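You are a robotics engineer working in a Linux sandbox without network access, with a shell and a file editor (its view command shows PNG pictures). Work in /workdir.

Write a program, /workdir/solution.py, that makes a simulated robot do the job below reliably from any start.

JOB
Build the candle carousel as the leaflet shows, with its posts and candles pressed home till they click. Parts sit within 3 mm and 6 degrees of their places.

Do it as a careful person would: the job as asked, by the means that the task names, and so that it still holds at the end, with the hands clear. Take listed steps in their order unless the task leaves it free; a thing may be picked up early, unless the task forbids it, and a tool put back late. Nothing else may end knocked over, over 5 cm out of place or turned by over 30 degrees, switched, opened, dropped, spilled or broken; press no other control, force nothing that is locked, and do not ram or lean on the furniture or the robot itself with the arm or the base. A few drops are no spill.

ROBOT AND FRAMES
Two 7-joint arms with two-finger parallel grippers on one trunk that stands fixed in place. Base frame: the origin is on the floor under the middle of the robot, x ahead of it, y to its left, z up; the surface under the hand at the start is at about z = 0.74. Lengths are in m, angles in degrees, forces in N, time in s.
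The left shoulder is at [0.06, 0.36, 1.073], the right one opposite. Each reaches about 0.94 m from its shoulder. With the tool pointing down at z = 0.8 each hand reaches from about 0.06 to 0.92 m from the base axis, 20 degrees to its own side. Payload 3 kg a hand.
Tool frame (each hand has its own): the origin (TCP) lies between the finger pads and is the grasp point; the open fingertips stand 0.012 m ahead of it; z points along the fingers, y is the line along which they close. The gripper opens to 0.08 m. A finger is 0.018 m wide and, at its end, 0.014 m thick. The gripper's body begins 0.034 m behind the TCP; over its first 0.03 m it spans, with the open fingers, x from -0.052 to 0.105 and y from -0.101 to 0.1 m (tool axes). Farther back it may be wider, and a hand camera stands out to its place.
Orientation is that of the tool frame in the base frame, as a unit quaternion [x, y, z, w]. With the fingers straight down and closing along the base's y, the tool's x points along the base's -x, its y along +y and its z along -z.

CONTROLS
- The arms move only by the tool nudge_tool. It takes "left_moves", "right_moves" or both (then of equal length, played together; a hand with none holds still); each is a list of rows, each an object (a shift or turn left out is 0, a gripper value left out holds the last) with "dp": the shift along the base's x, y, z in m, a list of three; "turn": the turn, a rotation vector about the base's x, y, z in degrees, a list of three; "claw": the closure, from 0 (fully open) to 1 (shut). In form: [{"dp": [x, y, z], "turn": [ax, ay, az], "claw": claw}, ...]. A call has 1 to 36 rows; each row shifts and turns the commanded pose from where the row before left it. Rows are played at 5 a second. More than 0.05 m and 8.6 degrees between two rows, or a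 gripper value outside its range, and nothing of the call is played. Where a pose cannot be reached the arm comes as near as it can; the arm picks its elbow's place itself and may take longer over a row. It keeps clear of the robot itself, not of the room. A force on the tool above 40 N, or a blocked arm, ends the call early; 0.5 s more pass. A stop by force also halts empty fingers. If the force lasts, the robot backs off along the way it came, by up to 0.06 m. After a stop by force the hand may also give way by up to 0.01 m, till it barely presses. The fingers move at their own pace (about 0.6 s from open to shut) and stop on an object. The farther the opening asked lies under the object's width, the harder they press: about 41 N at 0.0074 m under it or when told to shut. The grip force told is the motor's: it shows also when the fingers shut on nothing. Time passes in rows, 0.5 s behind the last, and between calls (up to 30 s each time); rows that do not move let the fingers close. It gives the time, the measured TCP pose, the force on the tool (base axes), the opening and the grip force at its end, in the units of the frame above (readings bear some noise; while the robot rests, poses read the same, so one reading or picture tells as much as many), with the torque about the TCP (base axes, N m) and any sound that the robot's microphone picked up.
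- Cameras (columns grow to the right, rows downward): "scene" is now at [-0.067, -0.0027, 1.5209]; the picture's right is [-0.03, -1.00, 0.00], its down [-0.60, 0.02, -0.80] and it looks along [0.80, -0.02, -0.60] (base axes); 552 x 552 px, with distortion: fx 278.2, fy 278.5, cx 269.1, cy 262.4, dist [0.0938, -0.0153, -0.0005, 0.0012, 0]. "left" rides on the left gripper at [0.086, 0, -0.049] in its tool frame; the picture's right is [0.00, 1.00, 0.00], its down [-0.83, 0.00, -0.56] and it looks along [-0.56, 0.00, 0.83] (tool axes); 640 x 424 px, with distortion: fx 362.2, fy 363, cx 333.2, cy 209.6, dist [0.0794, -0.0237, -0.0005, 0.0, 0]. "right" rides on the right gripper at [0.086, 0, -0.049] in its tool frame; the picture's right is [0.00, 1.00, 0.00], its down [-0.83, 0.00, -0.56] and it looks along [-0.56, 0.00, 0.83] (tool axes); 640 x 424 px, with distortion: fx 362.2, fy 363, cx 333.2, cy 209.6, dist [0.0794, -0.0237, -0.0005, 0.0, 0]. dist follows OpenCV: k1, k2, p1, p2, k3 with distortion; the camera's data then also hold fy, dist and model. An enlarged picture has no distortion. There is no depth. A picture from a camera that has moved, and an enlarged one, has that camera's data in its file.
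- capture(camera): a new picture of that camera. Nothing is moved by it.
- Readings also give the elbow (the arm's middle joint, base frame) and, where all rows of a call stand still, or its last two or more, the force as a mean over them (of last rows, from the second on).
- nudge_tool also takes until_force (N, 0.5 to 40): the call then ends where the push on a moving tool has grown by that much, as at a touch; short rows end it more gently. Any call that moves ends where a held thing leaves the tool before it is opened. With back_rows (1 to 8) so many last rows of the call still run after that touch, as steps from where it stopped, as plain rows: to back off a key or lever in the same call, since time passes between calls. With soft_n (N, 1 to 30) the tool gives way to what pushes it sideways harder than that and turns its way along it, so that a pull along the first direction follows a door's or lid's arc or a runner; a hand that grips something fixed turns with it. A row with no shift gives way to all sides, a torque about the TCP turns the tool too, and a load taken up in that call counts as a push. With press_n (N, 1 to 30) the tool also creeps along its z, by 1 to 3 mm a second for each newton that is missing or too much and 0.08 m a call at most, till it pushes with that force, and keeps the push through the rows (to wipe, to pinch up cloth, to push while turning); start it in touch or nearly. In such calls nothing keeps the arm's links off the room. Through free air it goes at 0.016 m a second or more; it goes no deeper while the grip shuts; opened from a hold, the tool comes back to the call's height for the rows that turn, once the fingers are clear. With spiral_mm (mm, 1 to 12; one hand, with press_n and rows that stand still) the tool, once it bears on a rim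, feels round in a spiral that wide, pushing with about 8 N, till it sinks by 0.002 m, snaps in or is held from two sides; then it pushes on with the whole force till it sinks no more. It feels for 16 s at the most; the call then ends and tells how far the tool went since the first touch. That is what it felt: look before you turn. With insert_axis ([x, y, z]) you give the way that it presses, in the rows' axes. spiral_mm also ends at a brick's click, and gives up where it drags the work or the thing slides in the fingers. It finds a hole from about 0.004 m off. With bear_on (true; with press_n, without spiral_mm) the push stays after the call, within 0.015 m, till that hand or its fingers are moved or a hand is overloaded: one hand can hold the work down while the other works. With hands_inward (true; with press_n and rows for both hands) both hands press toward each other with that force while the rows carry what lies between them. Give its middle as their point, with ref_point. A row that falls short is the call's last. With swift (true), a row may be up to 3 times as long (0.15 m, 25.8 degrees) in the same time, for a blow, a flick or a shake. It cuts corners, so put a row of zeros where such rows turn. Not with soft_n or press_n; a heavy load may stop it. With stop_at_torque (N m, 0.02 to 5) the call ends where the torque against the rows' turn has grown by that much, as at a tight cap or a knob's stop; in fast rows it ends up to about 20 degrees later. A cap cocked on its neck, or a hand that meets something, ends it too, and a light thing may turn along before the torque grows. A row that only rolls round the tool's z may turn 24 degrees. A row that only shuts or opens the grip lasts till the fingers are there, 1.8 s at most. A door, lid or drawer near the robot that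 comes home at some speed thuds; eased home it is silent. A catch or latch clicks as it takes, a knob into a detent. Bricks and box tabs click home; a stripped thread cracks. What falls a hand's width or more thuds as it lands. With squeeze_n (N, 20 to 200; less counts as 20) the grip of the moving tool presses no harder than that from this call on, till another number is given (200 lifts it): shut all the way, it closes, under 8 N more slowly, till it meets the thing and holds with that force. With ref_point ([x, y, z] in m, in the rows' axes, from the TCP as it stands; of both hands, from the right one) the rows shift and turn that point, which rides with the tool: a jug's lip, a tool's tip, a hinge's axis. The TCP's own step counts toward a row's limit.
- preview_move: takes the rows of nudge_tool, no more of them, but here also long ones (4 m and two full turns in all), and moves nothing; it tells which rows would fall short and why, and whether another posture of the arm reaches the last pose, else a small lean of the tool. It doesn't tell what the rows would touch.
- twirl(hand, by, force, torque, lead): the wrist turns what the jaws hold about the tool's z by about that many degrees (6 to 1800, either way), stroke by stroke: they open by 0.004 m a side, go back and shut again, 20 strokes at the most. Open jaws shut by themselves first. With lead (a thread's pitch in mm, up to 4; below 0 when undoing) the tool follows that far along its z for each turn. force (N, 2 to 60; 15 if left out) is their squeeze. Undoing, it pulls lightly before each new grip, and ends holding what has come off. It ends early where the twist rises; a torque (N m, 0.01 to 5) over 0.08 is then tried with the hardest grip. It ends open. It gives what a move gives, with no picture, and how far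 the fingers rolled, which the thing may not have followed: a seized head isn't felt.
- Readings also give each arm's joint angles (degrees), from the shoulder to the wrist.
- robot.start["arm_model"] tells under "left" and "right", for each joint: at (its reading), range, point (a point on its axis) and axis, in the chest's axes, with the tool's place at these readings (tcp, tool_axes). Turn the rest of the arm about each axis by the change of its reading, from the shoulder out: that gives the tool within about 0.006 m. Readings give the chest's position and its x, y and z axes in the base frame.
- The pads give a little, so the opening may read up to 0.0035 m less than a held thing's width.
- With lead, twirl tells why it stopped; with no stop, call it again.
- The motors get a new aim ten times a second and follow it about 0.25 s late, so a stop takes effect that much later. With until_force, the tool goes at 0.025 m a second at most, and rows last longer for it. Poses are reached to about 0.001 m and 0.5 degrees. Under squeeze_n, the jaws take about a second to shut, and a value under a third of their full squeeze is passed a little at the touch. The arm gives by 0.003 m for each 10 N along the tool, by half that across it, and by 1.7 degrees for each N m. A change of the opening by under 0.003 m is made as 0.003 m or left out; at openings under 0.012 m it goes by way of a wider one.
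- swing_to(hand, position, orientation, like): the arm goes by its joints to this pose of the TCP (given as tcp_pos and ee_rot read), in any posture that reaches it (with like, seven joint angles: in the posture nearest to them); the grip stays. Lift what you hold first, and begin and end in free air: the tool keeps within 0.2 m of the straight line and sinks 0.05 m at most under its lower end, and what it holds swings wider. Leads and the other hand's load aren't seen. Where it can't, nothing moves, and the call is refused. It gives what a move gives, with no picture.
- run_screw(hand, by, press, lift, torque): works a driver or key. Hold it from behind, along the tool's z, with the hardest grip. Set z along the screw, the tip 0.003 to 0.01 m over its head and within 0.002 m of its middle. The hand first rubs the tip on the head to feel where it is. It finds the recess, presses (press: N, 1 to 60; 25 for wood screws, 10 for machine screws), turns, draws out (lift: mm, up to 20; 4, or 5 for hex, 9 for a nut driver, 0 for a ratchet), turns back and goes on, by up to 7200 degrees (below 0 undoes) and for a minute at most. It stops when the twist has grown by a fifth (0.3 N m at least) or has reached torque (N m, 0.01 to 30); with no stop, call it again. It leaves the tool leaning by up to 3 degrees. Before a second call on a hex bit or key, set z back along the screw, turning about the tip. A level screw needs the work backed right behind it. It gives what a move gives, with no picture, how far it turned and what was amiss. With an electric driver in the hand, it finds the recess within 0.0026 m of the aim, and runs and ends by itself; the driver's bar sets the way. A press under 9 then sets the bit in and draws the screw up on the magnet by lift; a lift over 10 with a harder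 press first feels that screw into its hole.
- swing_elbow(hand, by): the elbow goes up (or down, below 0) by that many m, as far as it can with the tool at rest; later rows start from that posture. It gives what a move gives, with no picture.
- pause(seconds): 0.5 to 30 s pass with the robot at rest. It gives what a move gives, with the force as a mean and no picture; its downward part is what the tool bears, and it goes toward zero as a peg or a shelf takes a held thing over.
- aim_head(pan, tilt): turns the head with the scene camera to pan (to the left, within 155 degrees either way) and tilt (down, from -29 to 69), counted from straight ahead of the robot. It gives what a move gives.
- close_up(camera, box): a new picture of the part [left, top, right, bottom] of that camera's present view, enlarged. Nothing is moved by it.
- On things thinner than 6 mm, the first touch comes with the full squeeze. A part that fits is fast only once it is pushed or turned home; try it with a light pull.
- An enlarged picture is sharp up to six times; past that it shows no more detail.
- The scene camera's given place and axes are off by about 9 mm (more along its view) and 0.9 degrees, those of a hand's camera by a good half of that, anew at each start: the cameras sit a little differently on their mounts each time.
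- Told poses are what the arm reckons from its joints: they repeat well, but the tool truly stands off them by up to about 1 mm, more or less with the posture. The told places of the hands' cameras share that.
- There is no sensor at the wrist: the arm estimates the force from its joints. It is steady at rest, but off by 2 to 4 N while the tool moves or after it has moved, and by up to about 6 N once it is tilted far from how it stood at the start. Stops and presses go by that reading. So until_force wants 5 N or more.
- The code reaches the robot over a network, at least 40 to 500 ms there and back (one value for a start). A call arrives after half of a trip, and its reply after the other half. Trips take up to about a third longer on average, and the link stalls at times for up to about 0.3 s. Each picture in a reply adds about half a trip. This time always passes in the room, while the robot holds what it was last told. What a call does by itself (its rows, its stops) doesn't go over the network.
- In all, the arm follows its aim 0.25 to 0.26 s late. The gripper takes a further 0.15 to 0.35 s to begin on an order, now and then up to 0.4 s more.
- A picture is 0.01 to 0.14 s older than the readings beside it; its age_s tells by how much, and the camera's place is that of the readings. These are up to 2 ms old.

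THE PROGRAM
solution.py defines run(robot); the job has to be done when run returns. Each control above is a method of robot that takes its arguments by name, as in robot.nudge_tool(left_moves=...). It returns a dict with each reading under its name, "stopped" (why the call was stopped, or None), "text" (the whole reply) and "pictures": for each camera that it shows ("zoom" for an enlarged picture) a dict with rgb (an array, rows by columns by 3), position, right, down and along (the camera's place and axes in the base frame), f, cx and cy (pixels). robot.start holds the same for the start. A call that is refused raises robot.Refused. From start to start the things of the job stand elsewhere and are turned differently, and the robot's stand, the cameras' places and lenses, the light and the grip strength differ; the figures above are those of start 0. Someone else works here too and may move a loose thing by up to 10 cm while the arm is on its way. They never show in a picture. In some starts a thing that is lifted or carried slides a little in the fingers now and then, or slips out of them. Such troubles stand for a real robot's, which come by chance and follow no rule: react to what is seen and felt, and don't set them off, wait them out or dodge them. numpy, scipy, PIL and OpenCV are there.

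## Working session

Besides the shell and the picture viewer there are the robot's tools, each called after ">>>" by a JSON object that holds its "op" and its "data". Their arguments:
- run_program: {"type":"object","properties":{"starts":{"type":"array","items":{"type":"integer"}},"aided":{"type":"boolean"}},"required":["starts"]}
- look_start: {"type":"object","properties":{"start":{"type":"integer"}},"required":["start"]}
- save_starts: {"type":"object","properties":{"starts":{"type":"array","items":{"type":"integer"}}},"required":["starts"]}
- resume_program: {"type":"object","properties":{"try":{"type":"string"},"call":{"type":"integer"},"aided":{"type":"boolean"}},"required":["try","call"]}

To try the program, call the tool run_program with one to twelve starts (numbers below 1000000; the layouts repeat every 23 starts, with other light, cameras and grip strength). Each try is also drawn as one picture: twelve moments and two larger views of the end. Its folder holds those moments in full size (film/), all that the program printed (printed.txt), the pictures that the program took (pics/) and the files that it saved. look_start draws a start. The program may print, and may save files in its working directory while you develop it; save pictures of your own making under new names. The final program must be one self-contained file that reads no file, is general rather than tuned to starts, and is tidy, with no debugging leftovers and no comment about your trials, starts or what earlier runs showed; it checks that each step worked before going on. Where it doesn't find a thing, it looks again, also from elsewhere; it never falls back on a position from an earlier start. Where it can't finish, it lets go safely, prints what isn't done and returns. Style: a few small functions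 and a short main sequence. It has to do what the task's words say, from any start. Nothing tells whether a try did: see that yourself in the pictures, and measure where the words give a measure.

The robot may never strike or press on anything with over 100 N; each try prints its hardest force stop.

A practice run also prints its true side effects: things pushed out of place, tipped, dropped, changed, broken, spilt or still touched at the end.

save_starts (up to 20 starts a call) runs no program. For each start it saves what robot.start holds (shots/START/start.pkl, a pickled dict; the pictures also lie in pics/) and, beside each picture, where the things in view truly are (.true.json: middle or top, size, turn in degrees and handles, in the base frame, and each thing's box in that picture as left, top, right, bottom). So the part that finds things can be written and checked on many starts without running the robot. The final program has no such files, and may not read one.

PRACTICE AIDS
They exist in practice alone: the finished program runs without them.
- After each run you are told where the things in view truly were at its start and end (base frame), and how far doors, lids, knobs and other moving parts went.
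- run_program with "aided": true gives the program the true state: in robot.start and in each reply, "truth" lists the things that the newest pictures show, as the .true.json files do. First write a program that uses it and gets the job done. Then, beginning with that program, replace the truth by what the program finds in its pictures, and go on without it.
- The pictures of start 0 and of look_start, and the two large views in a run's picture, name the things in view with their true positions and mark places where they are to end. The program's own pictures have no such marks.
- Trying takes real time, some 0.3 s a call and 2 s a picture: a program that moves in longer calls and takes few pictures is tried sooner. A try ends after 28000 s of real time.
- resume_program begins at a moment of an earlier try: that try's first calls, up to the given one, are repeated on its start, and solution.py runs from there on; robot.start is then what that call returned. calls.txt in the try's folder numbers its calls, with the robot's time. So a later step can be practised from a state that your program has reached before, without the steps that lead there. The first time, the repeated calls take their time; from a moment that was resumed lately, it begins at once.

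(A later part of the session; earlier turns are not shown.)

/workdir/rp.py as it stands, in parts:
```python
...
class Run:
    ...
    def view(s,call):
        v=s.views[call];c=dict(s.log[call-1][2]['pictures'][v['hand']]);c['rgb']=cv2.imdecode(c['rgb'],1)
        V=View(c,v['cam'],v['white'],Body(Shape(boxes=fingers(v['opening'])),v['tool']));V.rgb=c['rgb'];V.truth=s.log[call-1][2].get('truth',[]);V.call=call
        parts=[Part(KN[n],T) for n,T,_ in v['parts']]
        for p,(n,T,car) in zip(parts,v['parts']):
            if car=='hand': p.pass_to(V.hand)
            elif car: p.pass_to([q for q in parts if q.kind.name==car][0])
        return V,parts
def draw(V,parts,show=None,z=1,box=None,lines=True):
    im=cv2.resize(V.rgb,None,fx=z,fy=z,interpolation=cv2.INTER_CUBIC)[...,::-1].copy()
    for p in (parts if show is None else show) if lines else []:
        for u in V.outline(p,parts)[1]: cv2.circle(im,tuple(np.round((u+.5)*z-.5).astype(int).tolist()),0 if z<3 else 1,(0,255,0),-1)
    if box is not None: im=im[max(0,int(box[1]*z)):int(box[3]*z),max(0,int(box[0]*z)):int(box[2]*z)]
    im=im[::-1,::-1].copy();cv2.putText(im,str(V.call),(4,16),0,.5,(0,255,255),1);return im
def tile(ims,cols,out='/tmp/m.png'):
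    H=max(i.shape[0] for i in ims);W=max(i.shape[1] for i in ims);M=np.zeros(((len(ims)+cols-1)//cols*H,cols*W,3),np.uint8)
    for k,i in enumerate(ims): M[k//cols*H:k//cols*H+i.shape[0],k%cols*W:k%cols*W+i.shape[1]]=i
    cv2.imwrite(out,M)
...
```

>>> {"op": "run_program", "data": {"starts": [139,146,142,148], "aided": true}}

```text
start 139: the program ran to its end; ended at 3168 s after 1040 calls; force stops 0; side effects: none; picture: runs/038_start139/film.png
truly, at the start (base frame, m): carousel base middle [0.77, 0.015, 0.758], turned -90.0 degrees; carousel turntable middle [0.733, 0.202, 0.761], turned -7.0 degrees; wooden snowman middle [0.705, 0.286, 0.773], turned -149.0 degrees; wooden fir middle [0.811, 0.331, 0.773], turned -89.0 degrees; wooden fir middle [0.825, 0.388, 0.773], turned 71.0 degrees; top cross middle [0.721, 0.384, 0.758], turned 93.0 degrees; brass spindle middle [0.628, 0.192, 0.821], turned -90.0 degrees; vane wheel middle [0.783, -0.233, 0.769], turned -61.0 degrees; turned post middle [0.865, 0.38, 0.804], turned -90.0 degrees; turned post middle [0.865, 0.32, 0.804], turned -90.0 degrees; turned post middle [0.865, 0.26, 0.804], turned -90.0 degrees; turned post middle [0.865, 0.2, 0.804], turned -90.0 degrees; slim candle middle [0.615, -0.17, 0.781], turned -90.0 degrees; slim candle middle [0.615, -0.23, 0.781], turned -90.0 degrees; slim candle middle [0.615, -0.29, 0.781], turned -90.0 degrees; slim candle middle [0.615, -0.35, 0.781], turned -90.0 degrees
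truly, at the end (base frame, m): carousel base middle [0.77, 0.015, 0.758], turned -90.0 degrees; carousel turntable middle [0.733, 0.202, 0.761], turned -7.0 degrees; wooden snowman middle [0.705, 0.286, 0.773], turned -149.0 degrees; wooden fir middle [0.811, 0.331, 0.773], turned -89.0 degrees; wooden fir middle [0.825, 0.388, 0.773], turned 71.0 degrees; top cross middle [0.721, 0.384, 0.758], turned 93.0 degrees; brass spindle middle [0.628, 0.192, 0.821], turned -90.0 degrees; vane wheel middle [0.783, -0.233, 0.769], turned -61.0 degrees; turned post middle [0.865, 0.38, 0.804], turned -90.0 degrees; turned post middle [0.865, 0.32, 0.804], turned -90.0 degrees; turned post middle [0.865, 0.26, 0.804], turned -90.0 degrees; turned post middle [0.865, 0.2, 0.804], turned -90.0 degrees; slim candle middle [0.615, -0.17, 0.781], turned -90.0 degrees; slim candle middle [0.615, -0.23, 0.781], turned -90.0 degrees; slim candle middle [0.615, -0.29, 0.781], turned -90.0 degrees; slim candle middle [0.615, -0.35, 0.781], turned -90.0 degrees
Setback: a cross is nowhere to be seen.
Setback: a cross is nowhere to be seen.
Setback: a cross is nowhere to be seen.
Setback: a cross is nowhere to be seen.
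Setback: a cross is nowhere to be seen.
Setback: a cross is nowhere to be seen.
Setback: a cross is nowhere to be seen.
Setback: a cross is nowhere to be seen.
Setback: a cross is nowhere to be seen.
Setback: a cross is nowhere to be seen.
Setback: a cross is nowhere to be seen.
Setback: a cross is nowhere to be seen.
Setback: a cross is nowhere to be seen.
Not in place: 1 x turntable, 2 x fir, 1 x snowman, 4 x post, 1 x cross, 1 x spindle, 4 x candle, 1 x vane wheel.

start 146: the program ran to its end; ended at 931 s after 530 calls; force stops 0; side effects: none; picture: runs/038_start146/film.png
truly, at the start (base frame, m): carousel base middle [0.782, 0.058, 0.758], turned -90.0 degrees; carousel turntable middle [0.712, 0.24, 0.761], turned 96.0 degrees; wooden snowman middle [0.657, 0.364, 0.773], turned -113.0 degrees; wooden fir middle [0.806, 0.275, 0.773], turned -26.0 degrees; wooden fir middle [0.798, 0.222, 0.773], turned 12.0 degrees; top cross middle [0.751, 0.367, 0.758], turned -89.0 degrees; brass spindle middle [0.633, 0.229, 0.821], turned -86.0 degrees; vane wheel middle [0.811, -0.201, 0.769], turned 59.0 degrees; turned post middle [0.857, 0.432, 0.804], turned -86.0 degrees; turned post middle [0.861, 0.372, 0.804], turned -86.0 degrees; turned post middle [0.865, 0.312, 0.804], turned -86.0 degrees; turned post middle [0.869, 0.253, 0.804], turned -86.0 degrees; slim candle middle [0.605, -0.126, 0.781], turned -89.0 degrees; slim candle middle [0.607, -0.186, 0.781], turned -89.0 degrees; slim candle middle [0.608, -0.246, 0.781], turned -89.0 degrees; slim candle middle [0.61, -0.306, 0.781], turned -89.0 degrees
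truly, at the end (base frame, m): carousel base middle [0.66, 0.057, 0.758], turned -90.0 degrees; carousel turntable middle [0.66, 0.057, 0.779], turned 150.0 degrees; wooden snowman middle [0.675, 0.03, 0.797], turned -128.0 degrees; wooden fir middle [0.675, 0.084, 0.797], turned -175.0 degrees; wooden fir middle [0.629, 0.057, 0.797], turned -18.0 degrees; top cross middle [0.66, 0.058, 0.877], turned -90.0 degrees; vane wheel middle [0.659, 0.057, 0.931], turned 91.0 degrees; turned post middle [0.614, 0.01, 0.819], turned -161.0 degrees; turned post middle [0.613, 0.104, 0.819], turned -176.0 degrees; turned post middle [0.706, 0.104, 0.819], turned 168.0 degrees; slim candle middle [0.746, 0.058, 0.798], turned 169.0 degrees; slim candle middle [0.659, 0.143, 0.798], turned -132.0 degrees; slim candle middle [0.66, -0.029, 0.798], turned -120.0 degrees; slim candle middle [0.574, 0.057, 0.798], turned 169.0 degrees
The carousel is built.

start 142: the program ran to its end; ended at 1074 s after 655 calls; force stops 0; side effects: none; picture: runs/038_start142/film.png
truly, at the start (base frame, m): carousel base middle [0.69, 0.114, 0.758], turned -89.0 degrees; carousel turntable middle [0.696, 0.298, 0.761], turned -20.0 degrees; wooden snowman middle [0.534, 0.487, 0.773], turned -89.0 degrees; wooden fir middle [0.555, 0.444, 0.773], turned -126.0 degrees; wooden fir middle [0.551, 0.385, 0.773], turned 88.0 degrees; top cross middle [0.66, 0.449, 0.758], turned -89.0 degrees; brass spindle middle [0.549, 0.289, 0.821], turned -89.0 degrees; vane wheel middle [0.688, -0.204, 0.769], turned 86.0 degrees; turned post middle [0.784, 0.48, 0.804], turned -89.0 degrees; turned post middle [0.785, 0.42, 0.804], turned -89.0 degrees; turned post middle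 [0.786, 0.36, 0.804], turned -89.0 degrees; turned post middle [0.786, 0.3, 0.804], turned -89.0 degrees; slim candle middle [0.495, -0.07, 0.781], turned -87.0 degrees; slim candle middle [0.498, -0.13, 0.781], turned -87.0 degrees; slim candle middle [0.501, -0.19, 0.781], turned -87.0 degrees; slim candle middle [0.503, -0.25, 0.781], turned -87.0 degrees
truly, at the end (base frame, m): carousel base middle [0.601, 0.112, 0.758], turned -91.0 degrees; carousel turntable middle [0.601, 0.112, 0.779], turned -90.0 degrees; wooden snowman middle [0.57, 0.112, 0.797], turned -105.0 degrees; wooden fir middle [0.616, 0.086, 0.797], turned -127.0 degrees; wooden fir middle [0.616, 0.139, 0.797], turned -78.0 degrees; top cross middle [0.601, 0.112, 0.877], turned 179.0 degrees; brass spindle middle [0.601, 0.113, 0.851], turned -105.0 degrees; vane wheel middle [0.601, 0.113, 0.931], turned -164.0 degrees; turned post middle [0.555, 0.159, 0.819], turned -164.0 degrees; turned post middle [0.554, 0.066, 0.819], turned -90.0 degrees; turned post middle [0.647, 0.065, 0.819], turned -88.0 degrees; turned post middle [0.648, 0.158, 0.819], turned -165.0 degrees; slim candle middle [0.687, 0.111, 0.798], turned -132.0 degrees; slim candle middle [0.515, 0.113, 0.798], turned 137.0 degrees; slim candle middle [0.602, 0.198, 0.798], turned -79.0 degrees; slim candle middle [0.6, 0.026, 0.798], turned -132.0 degrees
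Setback: the cross slipped out.
Setback: the right hand was stopped on its way.
Setback: the right hand was stopped on its way.
The carousel is built.

start 148: the program ran to its end; ended at 1069 s after 581 calls; force stops 0; side effects: none; picture: runs/038_start148/film.png
truly, at the start (base frame, m): carousel base middle [0.68, 0.059, 0.758], turned -92.0 degrees; carousel turntable middle [0.653, 0.253, 0.761], turned 102.0 degrees; wooden snowman middle [0.553, 0.423, 0.773], turned -55.0 degrees; wooden fir middle [0.538, 0.378, 0.773], turned -89.0 degrees; wooden fir middle [0.562, 0.32, 0.773], turned -63.0 degrees; top cross middle [0.663, 0.402, 0.758], turned -89.0 degrees; brass spindle middle [0.554, 0.242, 0.821], turned -89.0 degrees; vane wheel middle [0.644, -0.227, 0.769], turned -95.0 degrees; turned post middle [0.787, 0.435, 0.804], turned -89.0 degrees; turned post middle [0.788, 0.375, 0.804], turned -89.0 degrees; turned post middle [0.79, 0.315, 0.804], turned -89.0 degrees; turned post middle [0.791, 0.255, 0.804], turned -89.0 degrees; slim candle middle [0.514, -0.118, 0.781], turned -92.0 degrees; slim candle middle [0.513, -0.178, 0.781], turned -92.0 degrees; slim candle middle [0.511, -0.238, 0.781], turned -92.0 degrees; slim candle middle [0.509, -0.298, 0.781], turned -92.0 degrees
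truly, at the end (base frame, m): carousel base middle [0.599, 0.061, 0.758], turned -92.0 degrees; carousel turntable middle [0.6, 0.061, 0.779], turned 43.0 degrees; wooden snowman middle [0.609, 0.091, 0.797], turned -161.0 degrees; wooden fir middle [0.621, 0.039, 0.797], turned 165.0 degrees; wooden fir middle [0.57, 0.054, 0.797], turned -108.0 degrees; top cross middle [0.6, 0.061, 0.877], turned 179.0 degrees; vane wheel middle [0.6, 0.062, 0.931], turned -92.0 degrees; turned post middle [0.645, 0.013, 0.819], turned -120.0 degrees; turned post middle [0.551, 0.016, 0.819], turned -106.0 degrees; turned post middle [0.554, 0.109, 0.819], turned -75.0 degrees; turned post middle [0.647, 0.107, 0.819], turned -153.0 degrees; slim candle middle [0.513, 0.064, 0.798], turned 115.0 degrees; slim candle middle [0.685, 0.059, 0.798], turned -170.0 degrees; slim candle middle [0.602, 0.147, 0.798], turned -125.0 degrees; slim candle middle [0.597, -0.025, 0.798], turned -138.0 degrees
Setback: the left hand was stopped on its way.
Setback: the left hand was stopped on its way.
The carousel is built.
```

```bash
cd /workdir; cat rp.py; cat lg.sh; cat t_state.py; ls runs/038_start139 runs/038_start139/pics | head -40; head -40 runs/038_start139/log.txt
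```

```text
import pickle,sys,glob,time
exec(''.join(open(f).read() for f in sorted(glob.glob('/workdir/src/*.py'))))
np.set_printoptions(precision=1,suppress=True,linewidth=200)
KN={k.name:k for k in KIT}
def P(T): return '%s lean %.1f spin %.0f'%(T[:3,3]*1e3,lean(T),spin(T))
class Run:
    def __init__(s,name):
        s.dir=glob.glob(f'/workdir/runs/{name}*')[0];d=pickle.load(open(s.dir+'/log.pkl','rb'));s.log=d['log'];s.views={v['call']:v for v in d['views']};s.start=d['start']
    def view(s,call):
        v=s.views[call];c=dict(s.log[call-1][2]['pictures'][v['hand']]);c['rgb']=cv2.imdecode(c['rgb'],1)
        V=View(c,v['cam'],v['white'],Body(Shape(boxes=fingers(v['opening'])),v['tool']));V.rgb=c['rgb'];V.truth=s.log[call-1][2].get('truth',[]);V.call=call
        parts=[Part(KN[n],T) for n,T,_ in v['parts']]
        for p,(n,T,car) in zip(parts,v['parts']):
            if car=='hand': p.pass_to(V.hand)
            elif car: p.pass_to([q for q in parts if q.kind.name==car][0])
        return V,parts
def draw(V,parts,show=None,z=1,box=None,lines=True):
    im=cv2.resize(V.rgb,None,fx=z,fy=z,interpolation=cv2.INTER_CUBIC)[...,::-1].copy()
    for p in (parts if show is None else show) if lines else []:
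        for u in V.outline(p,parts)[1]: cv2.circle(im,tuple(np.round((u+.5)*z-.5).astype(int).tolist()),0 if z<3 else 1,(0,255,0),-1)
    if box is not None: im=im[max(0,int(box[1]*z)):int(box[3]*z),max(0,int(box[0]*z)):int(box[2]*z)]
    im=im[::-1,::-1].copy();cv2.putText(im,str(V.call),(4,16),0,.5,(0,255,255),1);return im
def tile(ims,cols,out='/tmp/m.png'):
    H=max(i.shape[0] for i in ims);W=max(i.shape[1] for i in ims);M=np.zeros(((len(ims)+cols-1)//cols*H,cols*W,3),np.uint8)
    for k,i in enumerate(ims): M[k//cols*H:k//cols*H+i.shape[0],k%cols*W:k%cols*W+i.shape[1]]=i
    cv2.imwrite(out,M)
def vs(V,part):
    ts=[t for t in V.truth if part.kind.name in t['name']]
    return min((part.middle-t['centre'] for t in ts),key=norm)*1e3 if ts else np.full(3,np.nan)
def zoomview(R,call,k):
    V,parts=R.view(call);c=dict(R.log[call-1+k][2]['pictures']['zoom']);c['rgb']=cv2.imdecode(c['rgb'],1)
    Z=View(c,V.pose,R.views[call]['white'],V.hand);Z.rgb=c['rgb'];Z.truth=V.truth;Z.call=call+k;return Z,parts,V
if __name__=='__main__':
    R=Run(sys.argv[1]);tile([draw(*R.view(int(c.rstrip('n'))),lines=not c.endswith('n')) for c in sys.argv[2:]],2)
#!/bin/bash
# lg.sh run from to : log lines without survey listings and work lines
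awk -v a=$2 -v b=$3 '$1>=a && $1<=b' /workdir/runs/$1/log.txt | grep -v -E "^ *[0-9]+ +[0-9.]+      |${4:-   work}" | sed -e 's/the force on the tool changed by as much as was asked; the commanded pose now li/touch/' -e 's/stopped in row/row/' -e 's/  */ /g' | cut -c1-180
"""rebuilds a bench from a logged view"""
import rp
from rp import *
class FakeRobot:
    Refused=ZeroDivisionError
    def __init__(s,start): s.start=start
def bench_at(R,call):
    V,parts=R.view(call)
    b=Bench(FakeRobot(R.start)); b.parts=parts
    b.stands=[Body(KN[n].stand,T) for n,T in R.views[call]['stands']]
    if b.stands:
        spots=np.array([s.pose[:2,3] for s in b.stands]); b.area=np.c_[spots.min(0)-0.12,spots.max(0)+0.12]
    for kind,seats in LEAFLET.items():
        for p in b.all_of(kind):
            if isinstance(p.carrier,Part): p.seat=min(seats,key=lambda s:apart(s.pose(b),p.pose))
    return b
runs/038_start139:
calls.txt
film
film.png
log.pkl
log.txt
pics
printed.txt
solution.py

runs/038_start139/pics:
000_left.json
000_left.png
000_right.json
000_right.png
000_scene.json
000_scene.png
011_left.json
011_left.png
021_right.json
021_right.png
032_left.json
032_left.png
036_left.json
036_left.png
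040_left.json
040_left.png
044_left.json
044_left.png
047_left.json
047_left.png
051_left.json
051_left.png
055_left.json
055_left.png
066_right.json
066_right.png
069_right.json
069_right.png
073_right.json
  43   87.2 calibrated left [ 0.2 -4.1 -6. ] [-6.2 -3.3  5.4] [769.5  15.  739.5] lean 0.0 spin -0 vs truth [-0.5  0.  -0. ]
  69  138.8 calibrated right [-4.4 -3.9  4. ] [ 2.1  4.2 -0.3] [769.8  15.1 739.8] lean 0.0 spin 0 vs truth [-0.2  0.1  0.3]
  93  186.8    work [768.9  15.6 739.4] lean 0.1 spin -0 0.77 vs truth [-1.1  0.5 -0.1]
  93  186.8    work [769.3  14.8 739.7] lean 0.1 spin -0 0.81 vs truth [-0.7 -0.2  0.2]
 117  263.3    work [769.   15.2 739.4] lean 0.1 spin -0 0.72 vs truth [-1.   0.1 -0.1]
 117  263.3    work [769.5  15.2 739.4] lean 0.1 spin -0 0.85 vs truth [-0.5  0.2 -0.1]
 143  343.5    work [769.1  15.8 739.6] lean 0.1 spin -0 0.70 vs truth [-0.8  0.8  0.1]
 143  343.5    work [769.4  14.7 739.6] lean 0.1 spin -0 0.81 vs truth [-0.5 -0.3  0.1]
 143  343.5 TROUBLE in survey a cross is nowhere to be seen
 167  417.6    work [768.8  15.6 739.4] lean 0.2 spin -0 0.77 vs truth [-1.2  0.6 -0.1]
 167  417.6    work [769.1  14.9 739.3] lean 0.2 spin -0 0.82 vs truth [-0.8 -0.1 -0.2]
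 191  493.8    work [769.4  15.1 739.5] lean 0.1 spin -0 0.71 vs truth [-0.6  0.1  0. ]
 191  493.8    work [769.4  15.2 739.7] lean 0.1 spin -0 0.84 vs truth [-0.5  0.1  0.2]
 217  574.2    work [768.9  15.7 739.5] lean 0.1 spin 0 0.70 vs truth [-1.   0.7  0. ]
 217  574.2    work [769.3  14.8 739.5] lean 0.1 spin -0 0.80 vs truth [-0.7 -0.2  0. ]
 217  574.2 TROUBLE in survey a cross is nowhere to be seen
 242  651.3    work [768.7  15.3 739.3] lean 0.2 spin -0 0.78 vs truth [-1.3  0.2 -0.2]
 242  651.3    work [769.5  14.9 739.5] lean 0.1 spin -0 0.83 vs truth [-0.5 -0.  -0. ]
 266  727.7    work [769.5  15.3 739.4] lean 0.1 spin -0 0.71 vs truth [-0.4  0.3 -0.1]
 266  727.7    work [769.5  15.1 739.6] lean 0.1 spin -0 0.83 vs truth [-0.5  0.1  0.1]
 292  809.5    work [769.1  16.  739.9] lean 0.1 spin -0 0.69 vs truth [-0.9  1.   0.4]
 292  809.5    work [769.2  14.9 739.7] lean 0.1 spin -0 0.80 vs truth [-0.7 -0.1  0.2]
 292  809.5 TROUBLE in survey a cross is nowhere to be seen
 316  884.6    work [768.7  15.3 739.5] lean 0.2 spin -0 0.76 vs truth [-1.2  0.3  0. ]
 316  884.6    work [769.4  14.7 739.7] lean 0.2 spin -0 0.84 vs truth [-0.6 -0.3  0.2]
 340  961.0    work [769.2  15.2 739.6] lean 0.1 spin -0 0.70 vs truth [-0.8  0.2  0.1]
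 340  961.0    work [769.3  15.  739.7] lean 0.1 spin 0 0.84 vs truth [-0.6 -0.   0.2]
 366 1040.8    work [769.1  15.5 739.8] lean 0.1 spin -0 0.69 vs truth [-0.9  0.5  0.3]
 366 1040.8    work [769.2  14.6 739.9] lean 0.1 spin -0 0.78 vs truth [-0.8 -0.4  0.4]
 366 1040.8 TROUBLE in survey a cross is nowhere to be seen
 390 1113.3    work [769.   15.6 739.5] lean 0.2 spin -0 0.77 vs truth [-1.   0.6 -0. ]
 390 1113.3    work [769.1  14.9 739.5] lean 0.1 spin -0 0.84 vs truth [-0.8 -0.1  0. ]
 414 1189.3    work [769.4  15.3 739.6] lean 0.1 spin -0 0.71 vs truth [-0.6  0.3  0.1]
 414 1189.3    work [769.5  15.1 739.7] lean 0.1 spin 0 0.84 vs truth [-0.5  0.   0.2]
 440 1269.6    work [769.2  15.8 739.9] lean 0.1 spin -0 0.69 vs truth [-0.8  0.8  0.4]
 440 1269.6    work [769.2  14.8 740. ] lean 0.2 spin -0 0.79 vs truth [-0.7 -0.2  0.5]
 440 1269.6 TROUBLE in survey a cross is nowhere to be seen
 464 1348.0    work [768.8  15.5 739.5] lean 0.2 spin -0 0.76 vs truth [-1.2  0.5  0. ]
 464 1348.0    work [769.3  14.8 739.7] lean 0.2 spin -0 0.81 vs truth [-0.6 -0.3  0.2]
 488 1424.6    work [769.   15.2 739.5] lean 0.2 spin -0 0.70 vs truth [-0.9  0.2  0. ]
```

```bash
cd /workdir; grep -n -B6 -A6 "TROUBLE\|->.*force\|-> .*block" runs/038_start148/log.txt | grep -v "snap" | cut -c1-230 | head -90
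```

```text
76- 206  402.6   fetched [787.8 434.5 745.6] lean 0.0 spin 0 vs truth [ 0.8 -0.5 -0.9] w 15.9 local [-1.  -0.4 87.6] lean 179.8 spin -45 skew 0
77- 210  409.0    work [601.9  59.6 740.1] lean 0.1 spin -2 0.80 vs truth [-0.2 -0.3  0.6] tt [ 0.2 -0.  24. ] lean 0.2 spin -46 0.90
78- 210  409.0    held [-0.8  0.1 87.8] lean 179.9 spin -45 0.81 w 15.9 vs truth [ 0.8 -0.4 -0.9] 0.3s
79- 213  415.8    work [601.8  59.8 739.7] lean 0.2 spin -2 0.84 vs truth [-0.2 -0.2  0.2] tt [ 0.1 -0.1 24. ] lean 0.1 spin -46 0.88
80- 213  415.8    held [-0.4  0.2 87.9] lean 179.9 spin -45 0.76 w 15.9 vs truth [ 0.5 -0.4 -0.8] 0.3s
81- 213  415.8   aligned True [ 0.5  0.4 21.8] lean 0.3 spin -0 | tool [647.3  12.1 869.6] lean 179.8 spin -77
82: 215  420.0    -> stopped in row 8 (left hand): the force on the tool changed by as much as was asked; the commanded pose now li [] [0.6465, 0.0121, 0.8486] [0.1, -1.0, -2.1] 0.0159
83- 215  420.0   inserted True [ 0.6 -0.2  0.8] lean 0.3 spin -0
85- 220  424.8   pressed True
86- 222  427.4 DONE post left: 3
87- 223  427.4 CHOOSE True left post [788.2 374.5 746.1] lean 0.1 spin 0 | tool [788.3 374.5 834.1] lean 179.9 spin -45 | to [553.3  14.9 847.6] lean 179.8 spin -62 
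88- 229  437.5    rest post moved [ 0.5  0.6 -0.4] lean 0.1 0.73 vs truth [0.7 0.  0.1]
89- 232  443.2   fetched [788.7 375.1 745.6] lean 0.1 spin 0 vs truth [ 0.7  0.  -0.9] w 15.9 local [ 0.  -0.  87.4] lean 179.9 spin -45 skew 0
90- 236  449.5    work [601.2  60.8 740. ] lean 0.0 spin -2 0.83 vs truth [ 0.2 -0.2  0.5]
91- 236  449.5    held [ 0.1 -0.2 87.1] lean 179.8 spin -45 0.82 w 15.9 vs truth [-0.   0.1 -0.5] 0.4s
92- 239  456.4    work [601.4  60.8 739.9] lean 0.0 spin -2 0.87 vs truth [ 0.3 -0.2  0.4]
93- 239  456.4    held [ 0.1 -0.2 86.8] lean 179.9 spin -45 0.74 w 15.9 vs truth [ 0.2  0.5 -0.3] 0.4s
94- 239  456.4   aligned True [ 0.  -0.1 22.3] lean 0.1 spin 0 | tool [553.2  15.5 869. ] lean 179.9 spin -62
95: 241  460.7    -> stopped in row 8 (left hand): the force on the tool changed by as much as was asked; the commanded pose now li [] [0.5534, 0.0153, 0.8483] [1.6, -2.4, -1.1] 0.0159
96- 241  460.7   inserted True [ 0.3 -0.2  1.6] lean 0.1 spin 0
98- 245  464.6   pressed True
99- 247  466.9 DONE post left: 2
100- 248  466.9 CHOOSE True left post [788.5 314.6 746.9] lean 0.2 spin -0 | tool [788.8 314.5 834.9] lean 179.8 spin -45 | to [556.2 109.  847.9] lean 180.0 spin -77 
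101- 254  476.5    rest post moved [ 1.2  0.6 -0.8] lean 0.1 0.78 vs truth [0.7 0.1 0.6]
102- 257  482.0   fetched [789.7 315.2 746.1] lean 0.1 spin -0 vs truth [-0.3  0.1 -0.4] w 15.9 local [-0.3 -0.9 87.3] lean 179.6 spin -45 skew 0
103- 261  487.6    work [601.1  61.  740.1] lean 0.1 spin -2 0.84 vs truth [ 0.1 -0.   0.6]
104- 261  487.6    held [-0.5 -0.1 87.6] lean 179.7 spin -45 0.79 w 15.9 vs truth [-0.4  0.5 -0.5] 0.4s
105- 264  494.6    work [601.   60.8 740. ] lean 0.1 spin -2 0.89 vs truth [ 0.  -0.2  0.5]
106- 264  494.6    held [-0.4 -0.1 87.7] lean 179.8 spin -45 0.76 w 15.9 vs truth [ 0.5 -0.4  0. ] 0.4s
107- 264  494.6   aligned True [ 0.3 -0.5 22.5] lean 0.1 spin -0 | tool [556.4 108.6 870.2] lean 179.7 spin -32
108: 266  498.9    -> stopped in row 8 (left hand): the force on the tool changed by as much as was asked; the commanded pose now li [] [0.5553, 0.1096, 0.8488] [1.3, -1.1, -2.2] 0.0159
109- 266  498.9   inserted True [-0.7  0.   1.1] lean 0.4 spin -0
111- 270  502.7   pressed True
112- 272  505.2 DONE post left: 1
113- 273  505.2 CHOOSE True left post [788.1 254.8 747.6] lean 0.1 spin 0 | tool [788.2 254.6 835.6] lean 179.9 spin -60 | to [649.3 105.7 848. ] lean 179.9 spin -122 
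114- 279  513.7    rest post moved [ 2.8  0.6 -1.4] lean 0.1 0.84 vs truth [-0.1  0.4  0.7]
115- 282  519.2   fetched [791.  255.4 746.2] lean 0.1 spin 0 vs truth [-0.1  0.4 -0.3] w 15.9 local [-0.3 -0.2 87.8] lean 179.8 spin -60 skew 0
116- 286  524.4    work [601.   61.1 739.9] lean 0.1 spin -2 0.83 vs truth [0.9 0.1 0.4]
117- 286  524.4    held [-0.3  0.4 88.1] lean 179.8 spin -60 0.73 w 15.9 vs truth [ 0.8  0.4 -0.4] 0.5s
118- 289  529.9    work [600.9  61.1 739.9] lean 0.1 spin -2 0.80 vs truth [0.9 0.1 0.4]
119- 289  529.9    held [-0.4  0.  88. ] lean 179.8 spin -60 0.78 w 15.9 vs truth [-0.1  0.2 -0.2] 0.4s
120- 289  529.9   aligned True [ 0.1 -0.1 22.3] lean 0.0 spin -0 | tool [648.9 106.3 870.3] lean 179.8 spin -122
121: 291  534.4    -> stopped in row 8 (left hand): the force on the tool changed by as much as was asked; the commanded pose now li [] [0.6489, 0.1059, 0.8495] [0.7, -1.7, -1.6] 0.0159
122- 291  534.4   inserted True [ 0.3 -0.5  1.5] lean 0.1 spin -0
124- 295  538.2   pressed True
125- 297  540.7 DONE post left: 0
126- 298  540.7 CHOOSE True left cross [663.  402.2 746.5] lean 0.1 spin 46 | tool [662.9 402.2 770.5] lean 179.9 spin -59 | to [600.7  61.2 888.9] lean 179.9 spin -62 
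127- 304  552.3    rest cross moved [-0.2  0.2 -0.1] lean 0.2 0.86 vs truth [-0.2  0.4  0.3]
128- 307  557.7   fetched [662.8 402.4 746.3] lean 0.2 spin 46 vs truth [-0.2  0.4  0.3] w 27.0 local [-0.9  0.2 24. ] lean 179.6 spin -105 skew 0
129- 308  559.4    -> stopped in row 5 (left hand): the held thing left the tool; the commanded pose is now the measured one [] [0.6619, 0.4027, 0.9303] [1.5, -1.3, -3.7] 0.0
130: 308  559.4 TROUBLE in put the left hand was stopped on its way
131: 308  559.4 TROUBLE in build_in the left hand was stopped on its way
132- 331  592.3    work [600.9  61.  740.2] lean 0.1 spin -2 0.84 vs truth [-0.1 -0.   0.7]
133- 331  592.3    work [599.6  61.6 741. ] lean 0.0 spin -2 0.86 vs truth [-1.4  0.6  1.5]
134- 331  592.3    figures 3 [ 0.4 -0.  24. ] lean 0.2 spin -46 ['0.77', '0.72', '0.64']
135- 331  592.3 survey 4 views 3s
136- 331  592.3      base [599.6  61.6 741. ] lean 0.0 spin -2 0.81 vs truth [-1.4  0.6  1.5]
137- 331  592.3      vane wheel [ 644.5 -225.9  746.8] lean 0.6 spin 40 0.93 vs truth [0.3 1.2 0.8]
--
178- 384  681.3    rest spindle moved [ 0.9 -0.5  0.2] lean 0.5 0.87 vs truth [-0.1 -0.1  0.7]
179- 384  681.3 DONE spindle left: 0
180- 385  681.3 CHOOSE True left candle [ 513.9 -117.4  745.6] lean 0.0 spin 0 | tool [ 513.9 -117.4  801.6] lean 170.0 spin -135 | to [687.   58.1 819.4] lean 169.9 spin 178 
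181- 390  703.0    rest candle moved [ 0.5 -0.7 -0.2] lean 0.0 0.67 vs truth [ 0.4 -0.1  2.3]
182- 393  708.5   fetched [ 514.4 -118.1  745.3] lean 0.0 spin 0 vs truth [ 0.4 -0.1  2.3] w 14.0 local [10.1  0.2 55.8] lean 169.9 spin -135 skew 0
183- 394  710.1    -> stopped in row 4 (left hand): the held thing left the tool; the commanded pose is now the measured one [] [0.5142, -0.117, 0.9078] [1.9, 0.1, -1.0] 0.0
184: 394  710.1 TROUBLE in put the left hand was stopped on its way
185: 394  710.1 TROUBLE in build_in the left hand was stopped on its way
186- 417  742.6    work [600.5  61.2 740.2] lean 0.1 spin -2 0.86 vs truth [-0.4  0.2  0.7]
187- 417  742.6    work [599.6  61.6 740.7] lean 0.1 spin -2 0.88 vs truth [-1.3  0.6  1.2]
188- 417  742.6    figures 3 [ 0.7 -0.1 23.9] lean 0.2 spin -46 ['0.75', '0.70', '0.71']
189- 417  742.6 survey 4 views 3s
190- 417  742.6      base [599.6  61.6 740.7] lean 0.1 spin -2 0.81 vs truth [-1.3  0.6  1.2]
191- 417  742.6      vane wheel [ 644.2 -225.9  746.8] lean 0.6 spin 40 0.93 vs truth [-0.   1.3  0.8]
--
223- 461  848.3   fetched [ 513.1 -116.8  745.4] lean 0.0 spin -0 vs truth [-1.9  1.3  2.4] w 14.0 local [10.   0.5 54.8] lean 169.9 spin 135 skew 0
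224- 465  855.9    work [599.6  61.7 740.4] lean 0.1 spin -2 0.87 vs truth [-1.4  0.7  0.9]
225- 465  855.9    held [10.3 -0.5 55.7] lean 169.8 spin 135 0.91 w 14.0 vs truth [-0.2  0.3  1.3] 0.7s
226- 468  863.5    work [599.8  62.  740.1] lean 0.1 spin -2 0.92 vs truth [-1.2  1.   0.6]
227- 468  863.5    held [10.3 -0.5 55.7] lean 169.8 spin 135 0.75 w 13.8 vs truth [0.1 1.1 1.9] 0.5s
228- 468  863.5   aligned True [ 0.2  0.6 22.5] lean 0.3 spin -0 | tool [514.3  64.2 842.5] lean 169.7 spin -2
229: 470  868.0    -> stopped in row 8 (right hand): the force on the tool changed by as much as was asked; the commanded pose now l [] [0.5147, 0.0644, 0.8193] [-1.6, -1.8, 0.3] 0.0138
230- 470  868.0   inserted True [ 0.   0.6 -0.7] lean 0.3 spin -0
232- 474  871.9   pressed True
233- 476  874.5 DONE candle left: 2
234- 481  892.3 CHOOSE True left candle [ 511.2 -237.2  745.4] lean 0.0 spin 0 | tool [ 511.1 -237.3  801.4] lean 170.0 spin -60 | to [602.4 147.9 819.1] lean 170.0 spin -92 
235- 486  905.7    rest candle moved [ 0.  -0.9 -0.1] lean 0.0 0.63 vs truth [ 0.1 -0.2  2.3]
236- 489  911.2   fetched [ 511.2 -238.1  745.3] lean 0.0 spin 0 vs truth [ 0.1 -0.2  2.3] w 13.8 local [ 9.3  0.2 54.8] lean 169.7 spin -59 skew 0
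237- 493  917.6    work [600.3  60.6 740.2] lean 0.2 spin -2 0.77 vs truth [ 0.3 -0.3  0.7]
238- 493  917.6    held [ 9.6  0.5 55.5] lean 169.6 spin -59 0.60 w 13.8 vs truth [ 0.5 -1.   1.2] 1.0s
239- 496  927.4    work [600.1  61.  740.1] lean 0.1 spin -2 0.76 vs truth [0.1 0.  0.6]
```

```bash
cd /workdir; cat > /tmp/c1.py <<'EOF'
from rp import *
R=Run('038_start139')
calls=sorted(R.views)
print(calls[:40])
sel=[c for c in calls if 70<c<=143]
print([(c,R.views[c]['hand']) for c in sel])
sel=[c for c in sel if R.views[c]['hand']=='left']
tile([draw(*R.view(c)) for c in sel],2)
print(R.views[sel[0]]['white'])
EOF
PYTHONPATH=/workdir python /tmp/c1.py
```

```text
Traceback (most recent call last):
  File "/tmp/c1.py", line 1, in <module>
    from rp import *
  File "/workdir/rp.py", line 2, in <module>
    exec(''.join(open(f).read() for f in sorted(glob.glob('/workdir/src/*.py'))))
    ~~~~^^^^^^^^^^^^^^^^^^^^^^^^^^^^^^^^^^^^^^^^^^^^^^^^^^^^^^^^^^^^^^^^^^^^^^^^^
  File "<string>", line 11, in <module>
ModuleNotFoundError: No module named 'cv2'
```

View /tmp/m.png

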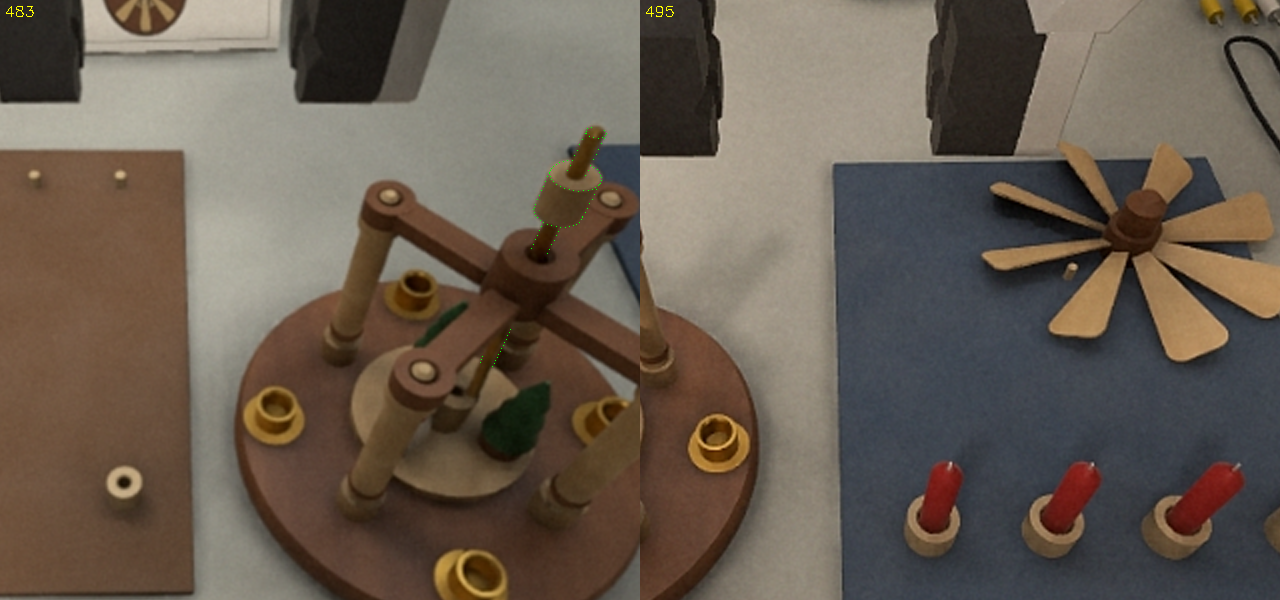

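```bash
cd /workdir; echo $PYTHONPATH; PYTHONPATH=/workdir:$PYTHONPATH python /tmp/c1.py
```

```text
[9, 17, 25, 28, 31, 34, 37, 40, 43, 51, 54, 57, 60, 63, 66, 69, 77, 81, 89, 93, 101, 105, 113, 117, 126, 130, 139, 143, 151, 155, 163, 167, 175, 179, 187, 191, 200, 204, 213, 217]
[(77, 'left'), (81, 'left'), (89, 'right'), (93, 'right'), (101, 'left'), (105, 'left'), (113, 'right'), (117, 'right'), (126, 'left'), (130, 'left'), (139, 'right'), (143, 'right')]
[0.1 0.2]
```

View /tmp/m.png

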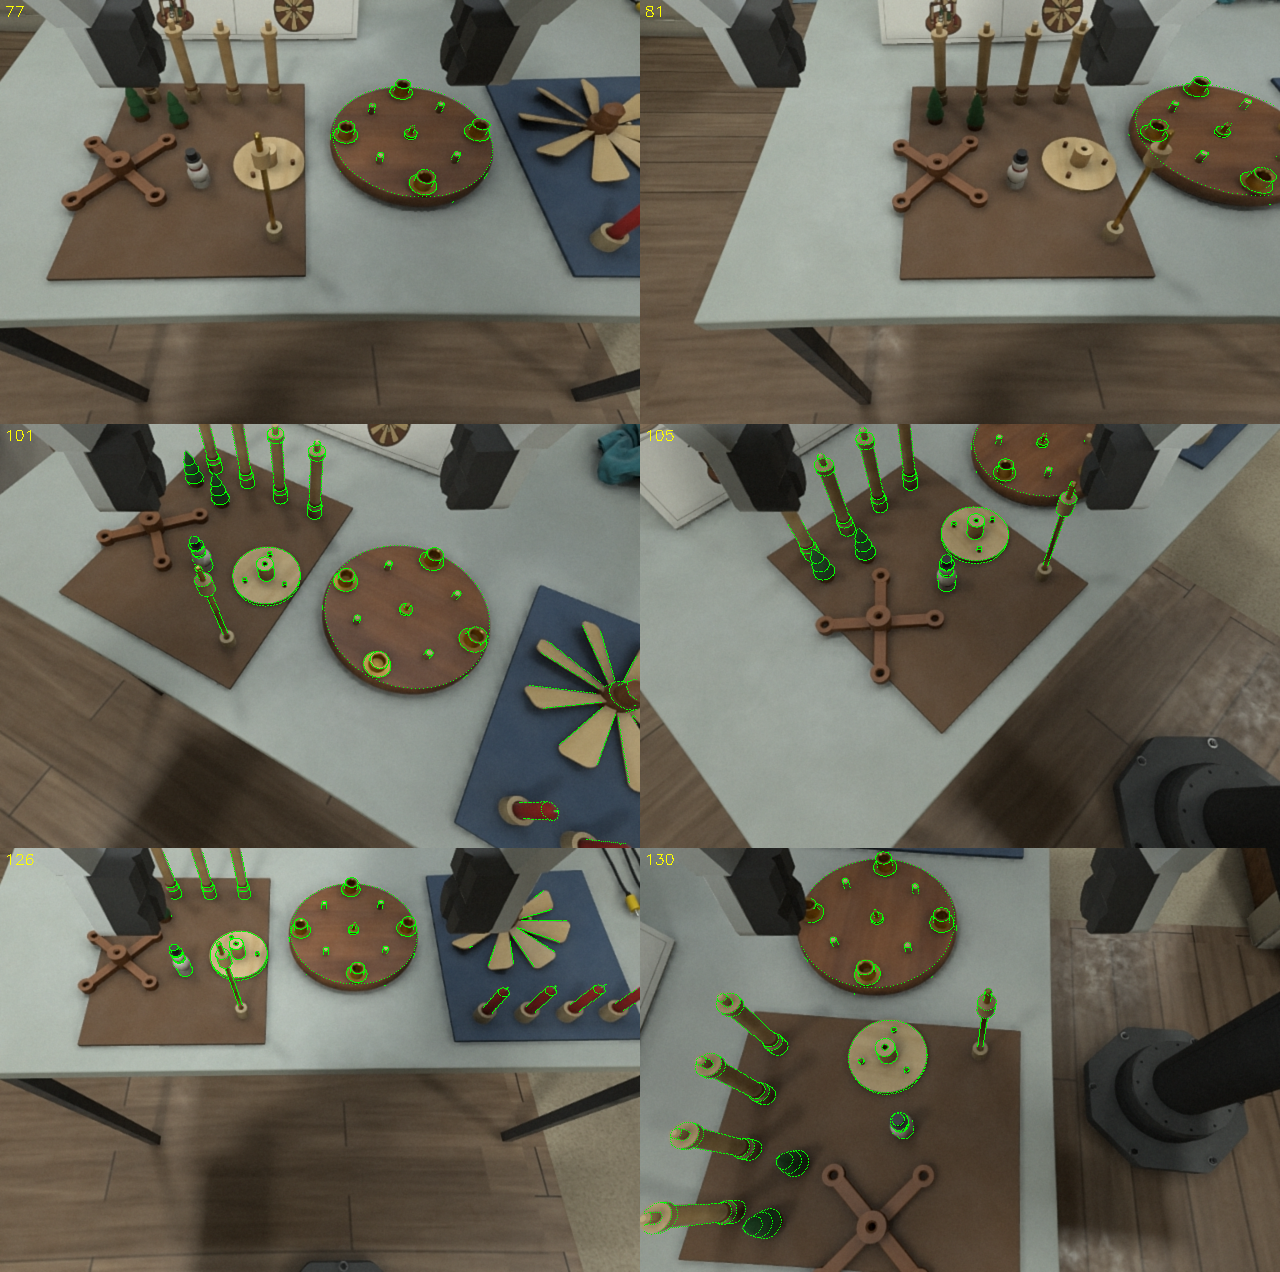

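```bash
cd /workdir; cat > /tmp/c2.py <<'EOF'
from rp import *
np.set_printoptions(precision=3)
R=Run('038_start139')
print(R.views[77]['white'], R.views[89]['white'])
V,parts=R.view(81)
rgb=V.rgb
L=np.log(cv2.GaussianBlur(rgb.astype(np.float32),(0,0),1)+4)
for name,(u,v) in dict(table=(640-150,424-200),table2=(640-400,424-300),cross=(640-(915-640),424-185),mat=(640-(1000-640),424-240),base=(640-(1210-640),424-165)).items():
    r,g,b=L[v,u];print(name,rgb[v,u],r-g,g-b)
ims=[R.start['pictures'][h]['rgb'][...,::-1] for h in('left','right')]
ims+=[(V.masks[k][::-1,::-1,None]*np.uint8([255,255,255])).astype(np.uint8) for k in('brown','wood','grey','brass')]
tile(ims,2)
EOF
python /tmp/c2.py
```

```text
[0.123 0.172] [0.032 0.096]
table [170 178 168] -0.048200607 0.053177357
table2 [170 179 168] -0.051222324 0.057640553
cross [123  91  69] 0.2909994 0.27003288
mat [107  86  65] 0.21877003 0.26079082
base [97 70 51] 0.30493593 0.28928328
```

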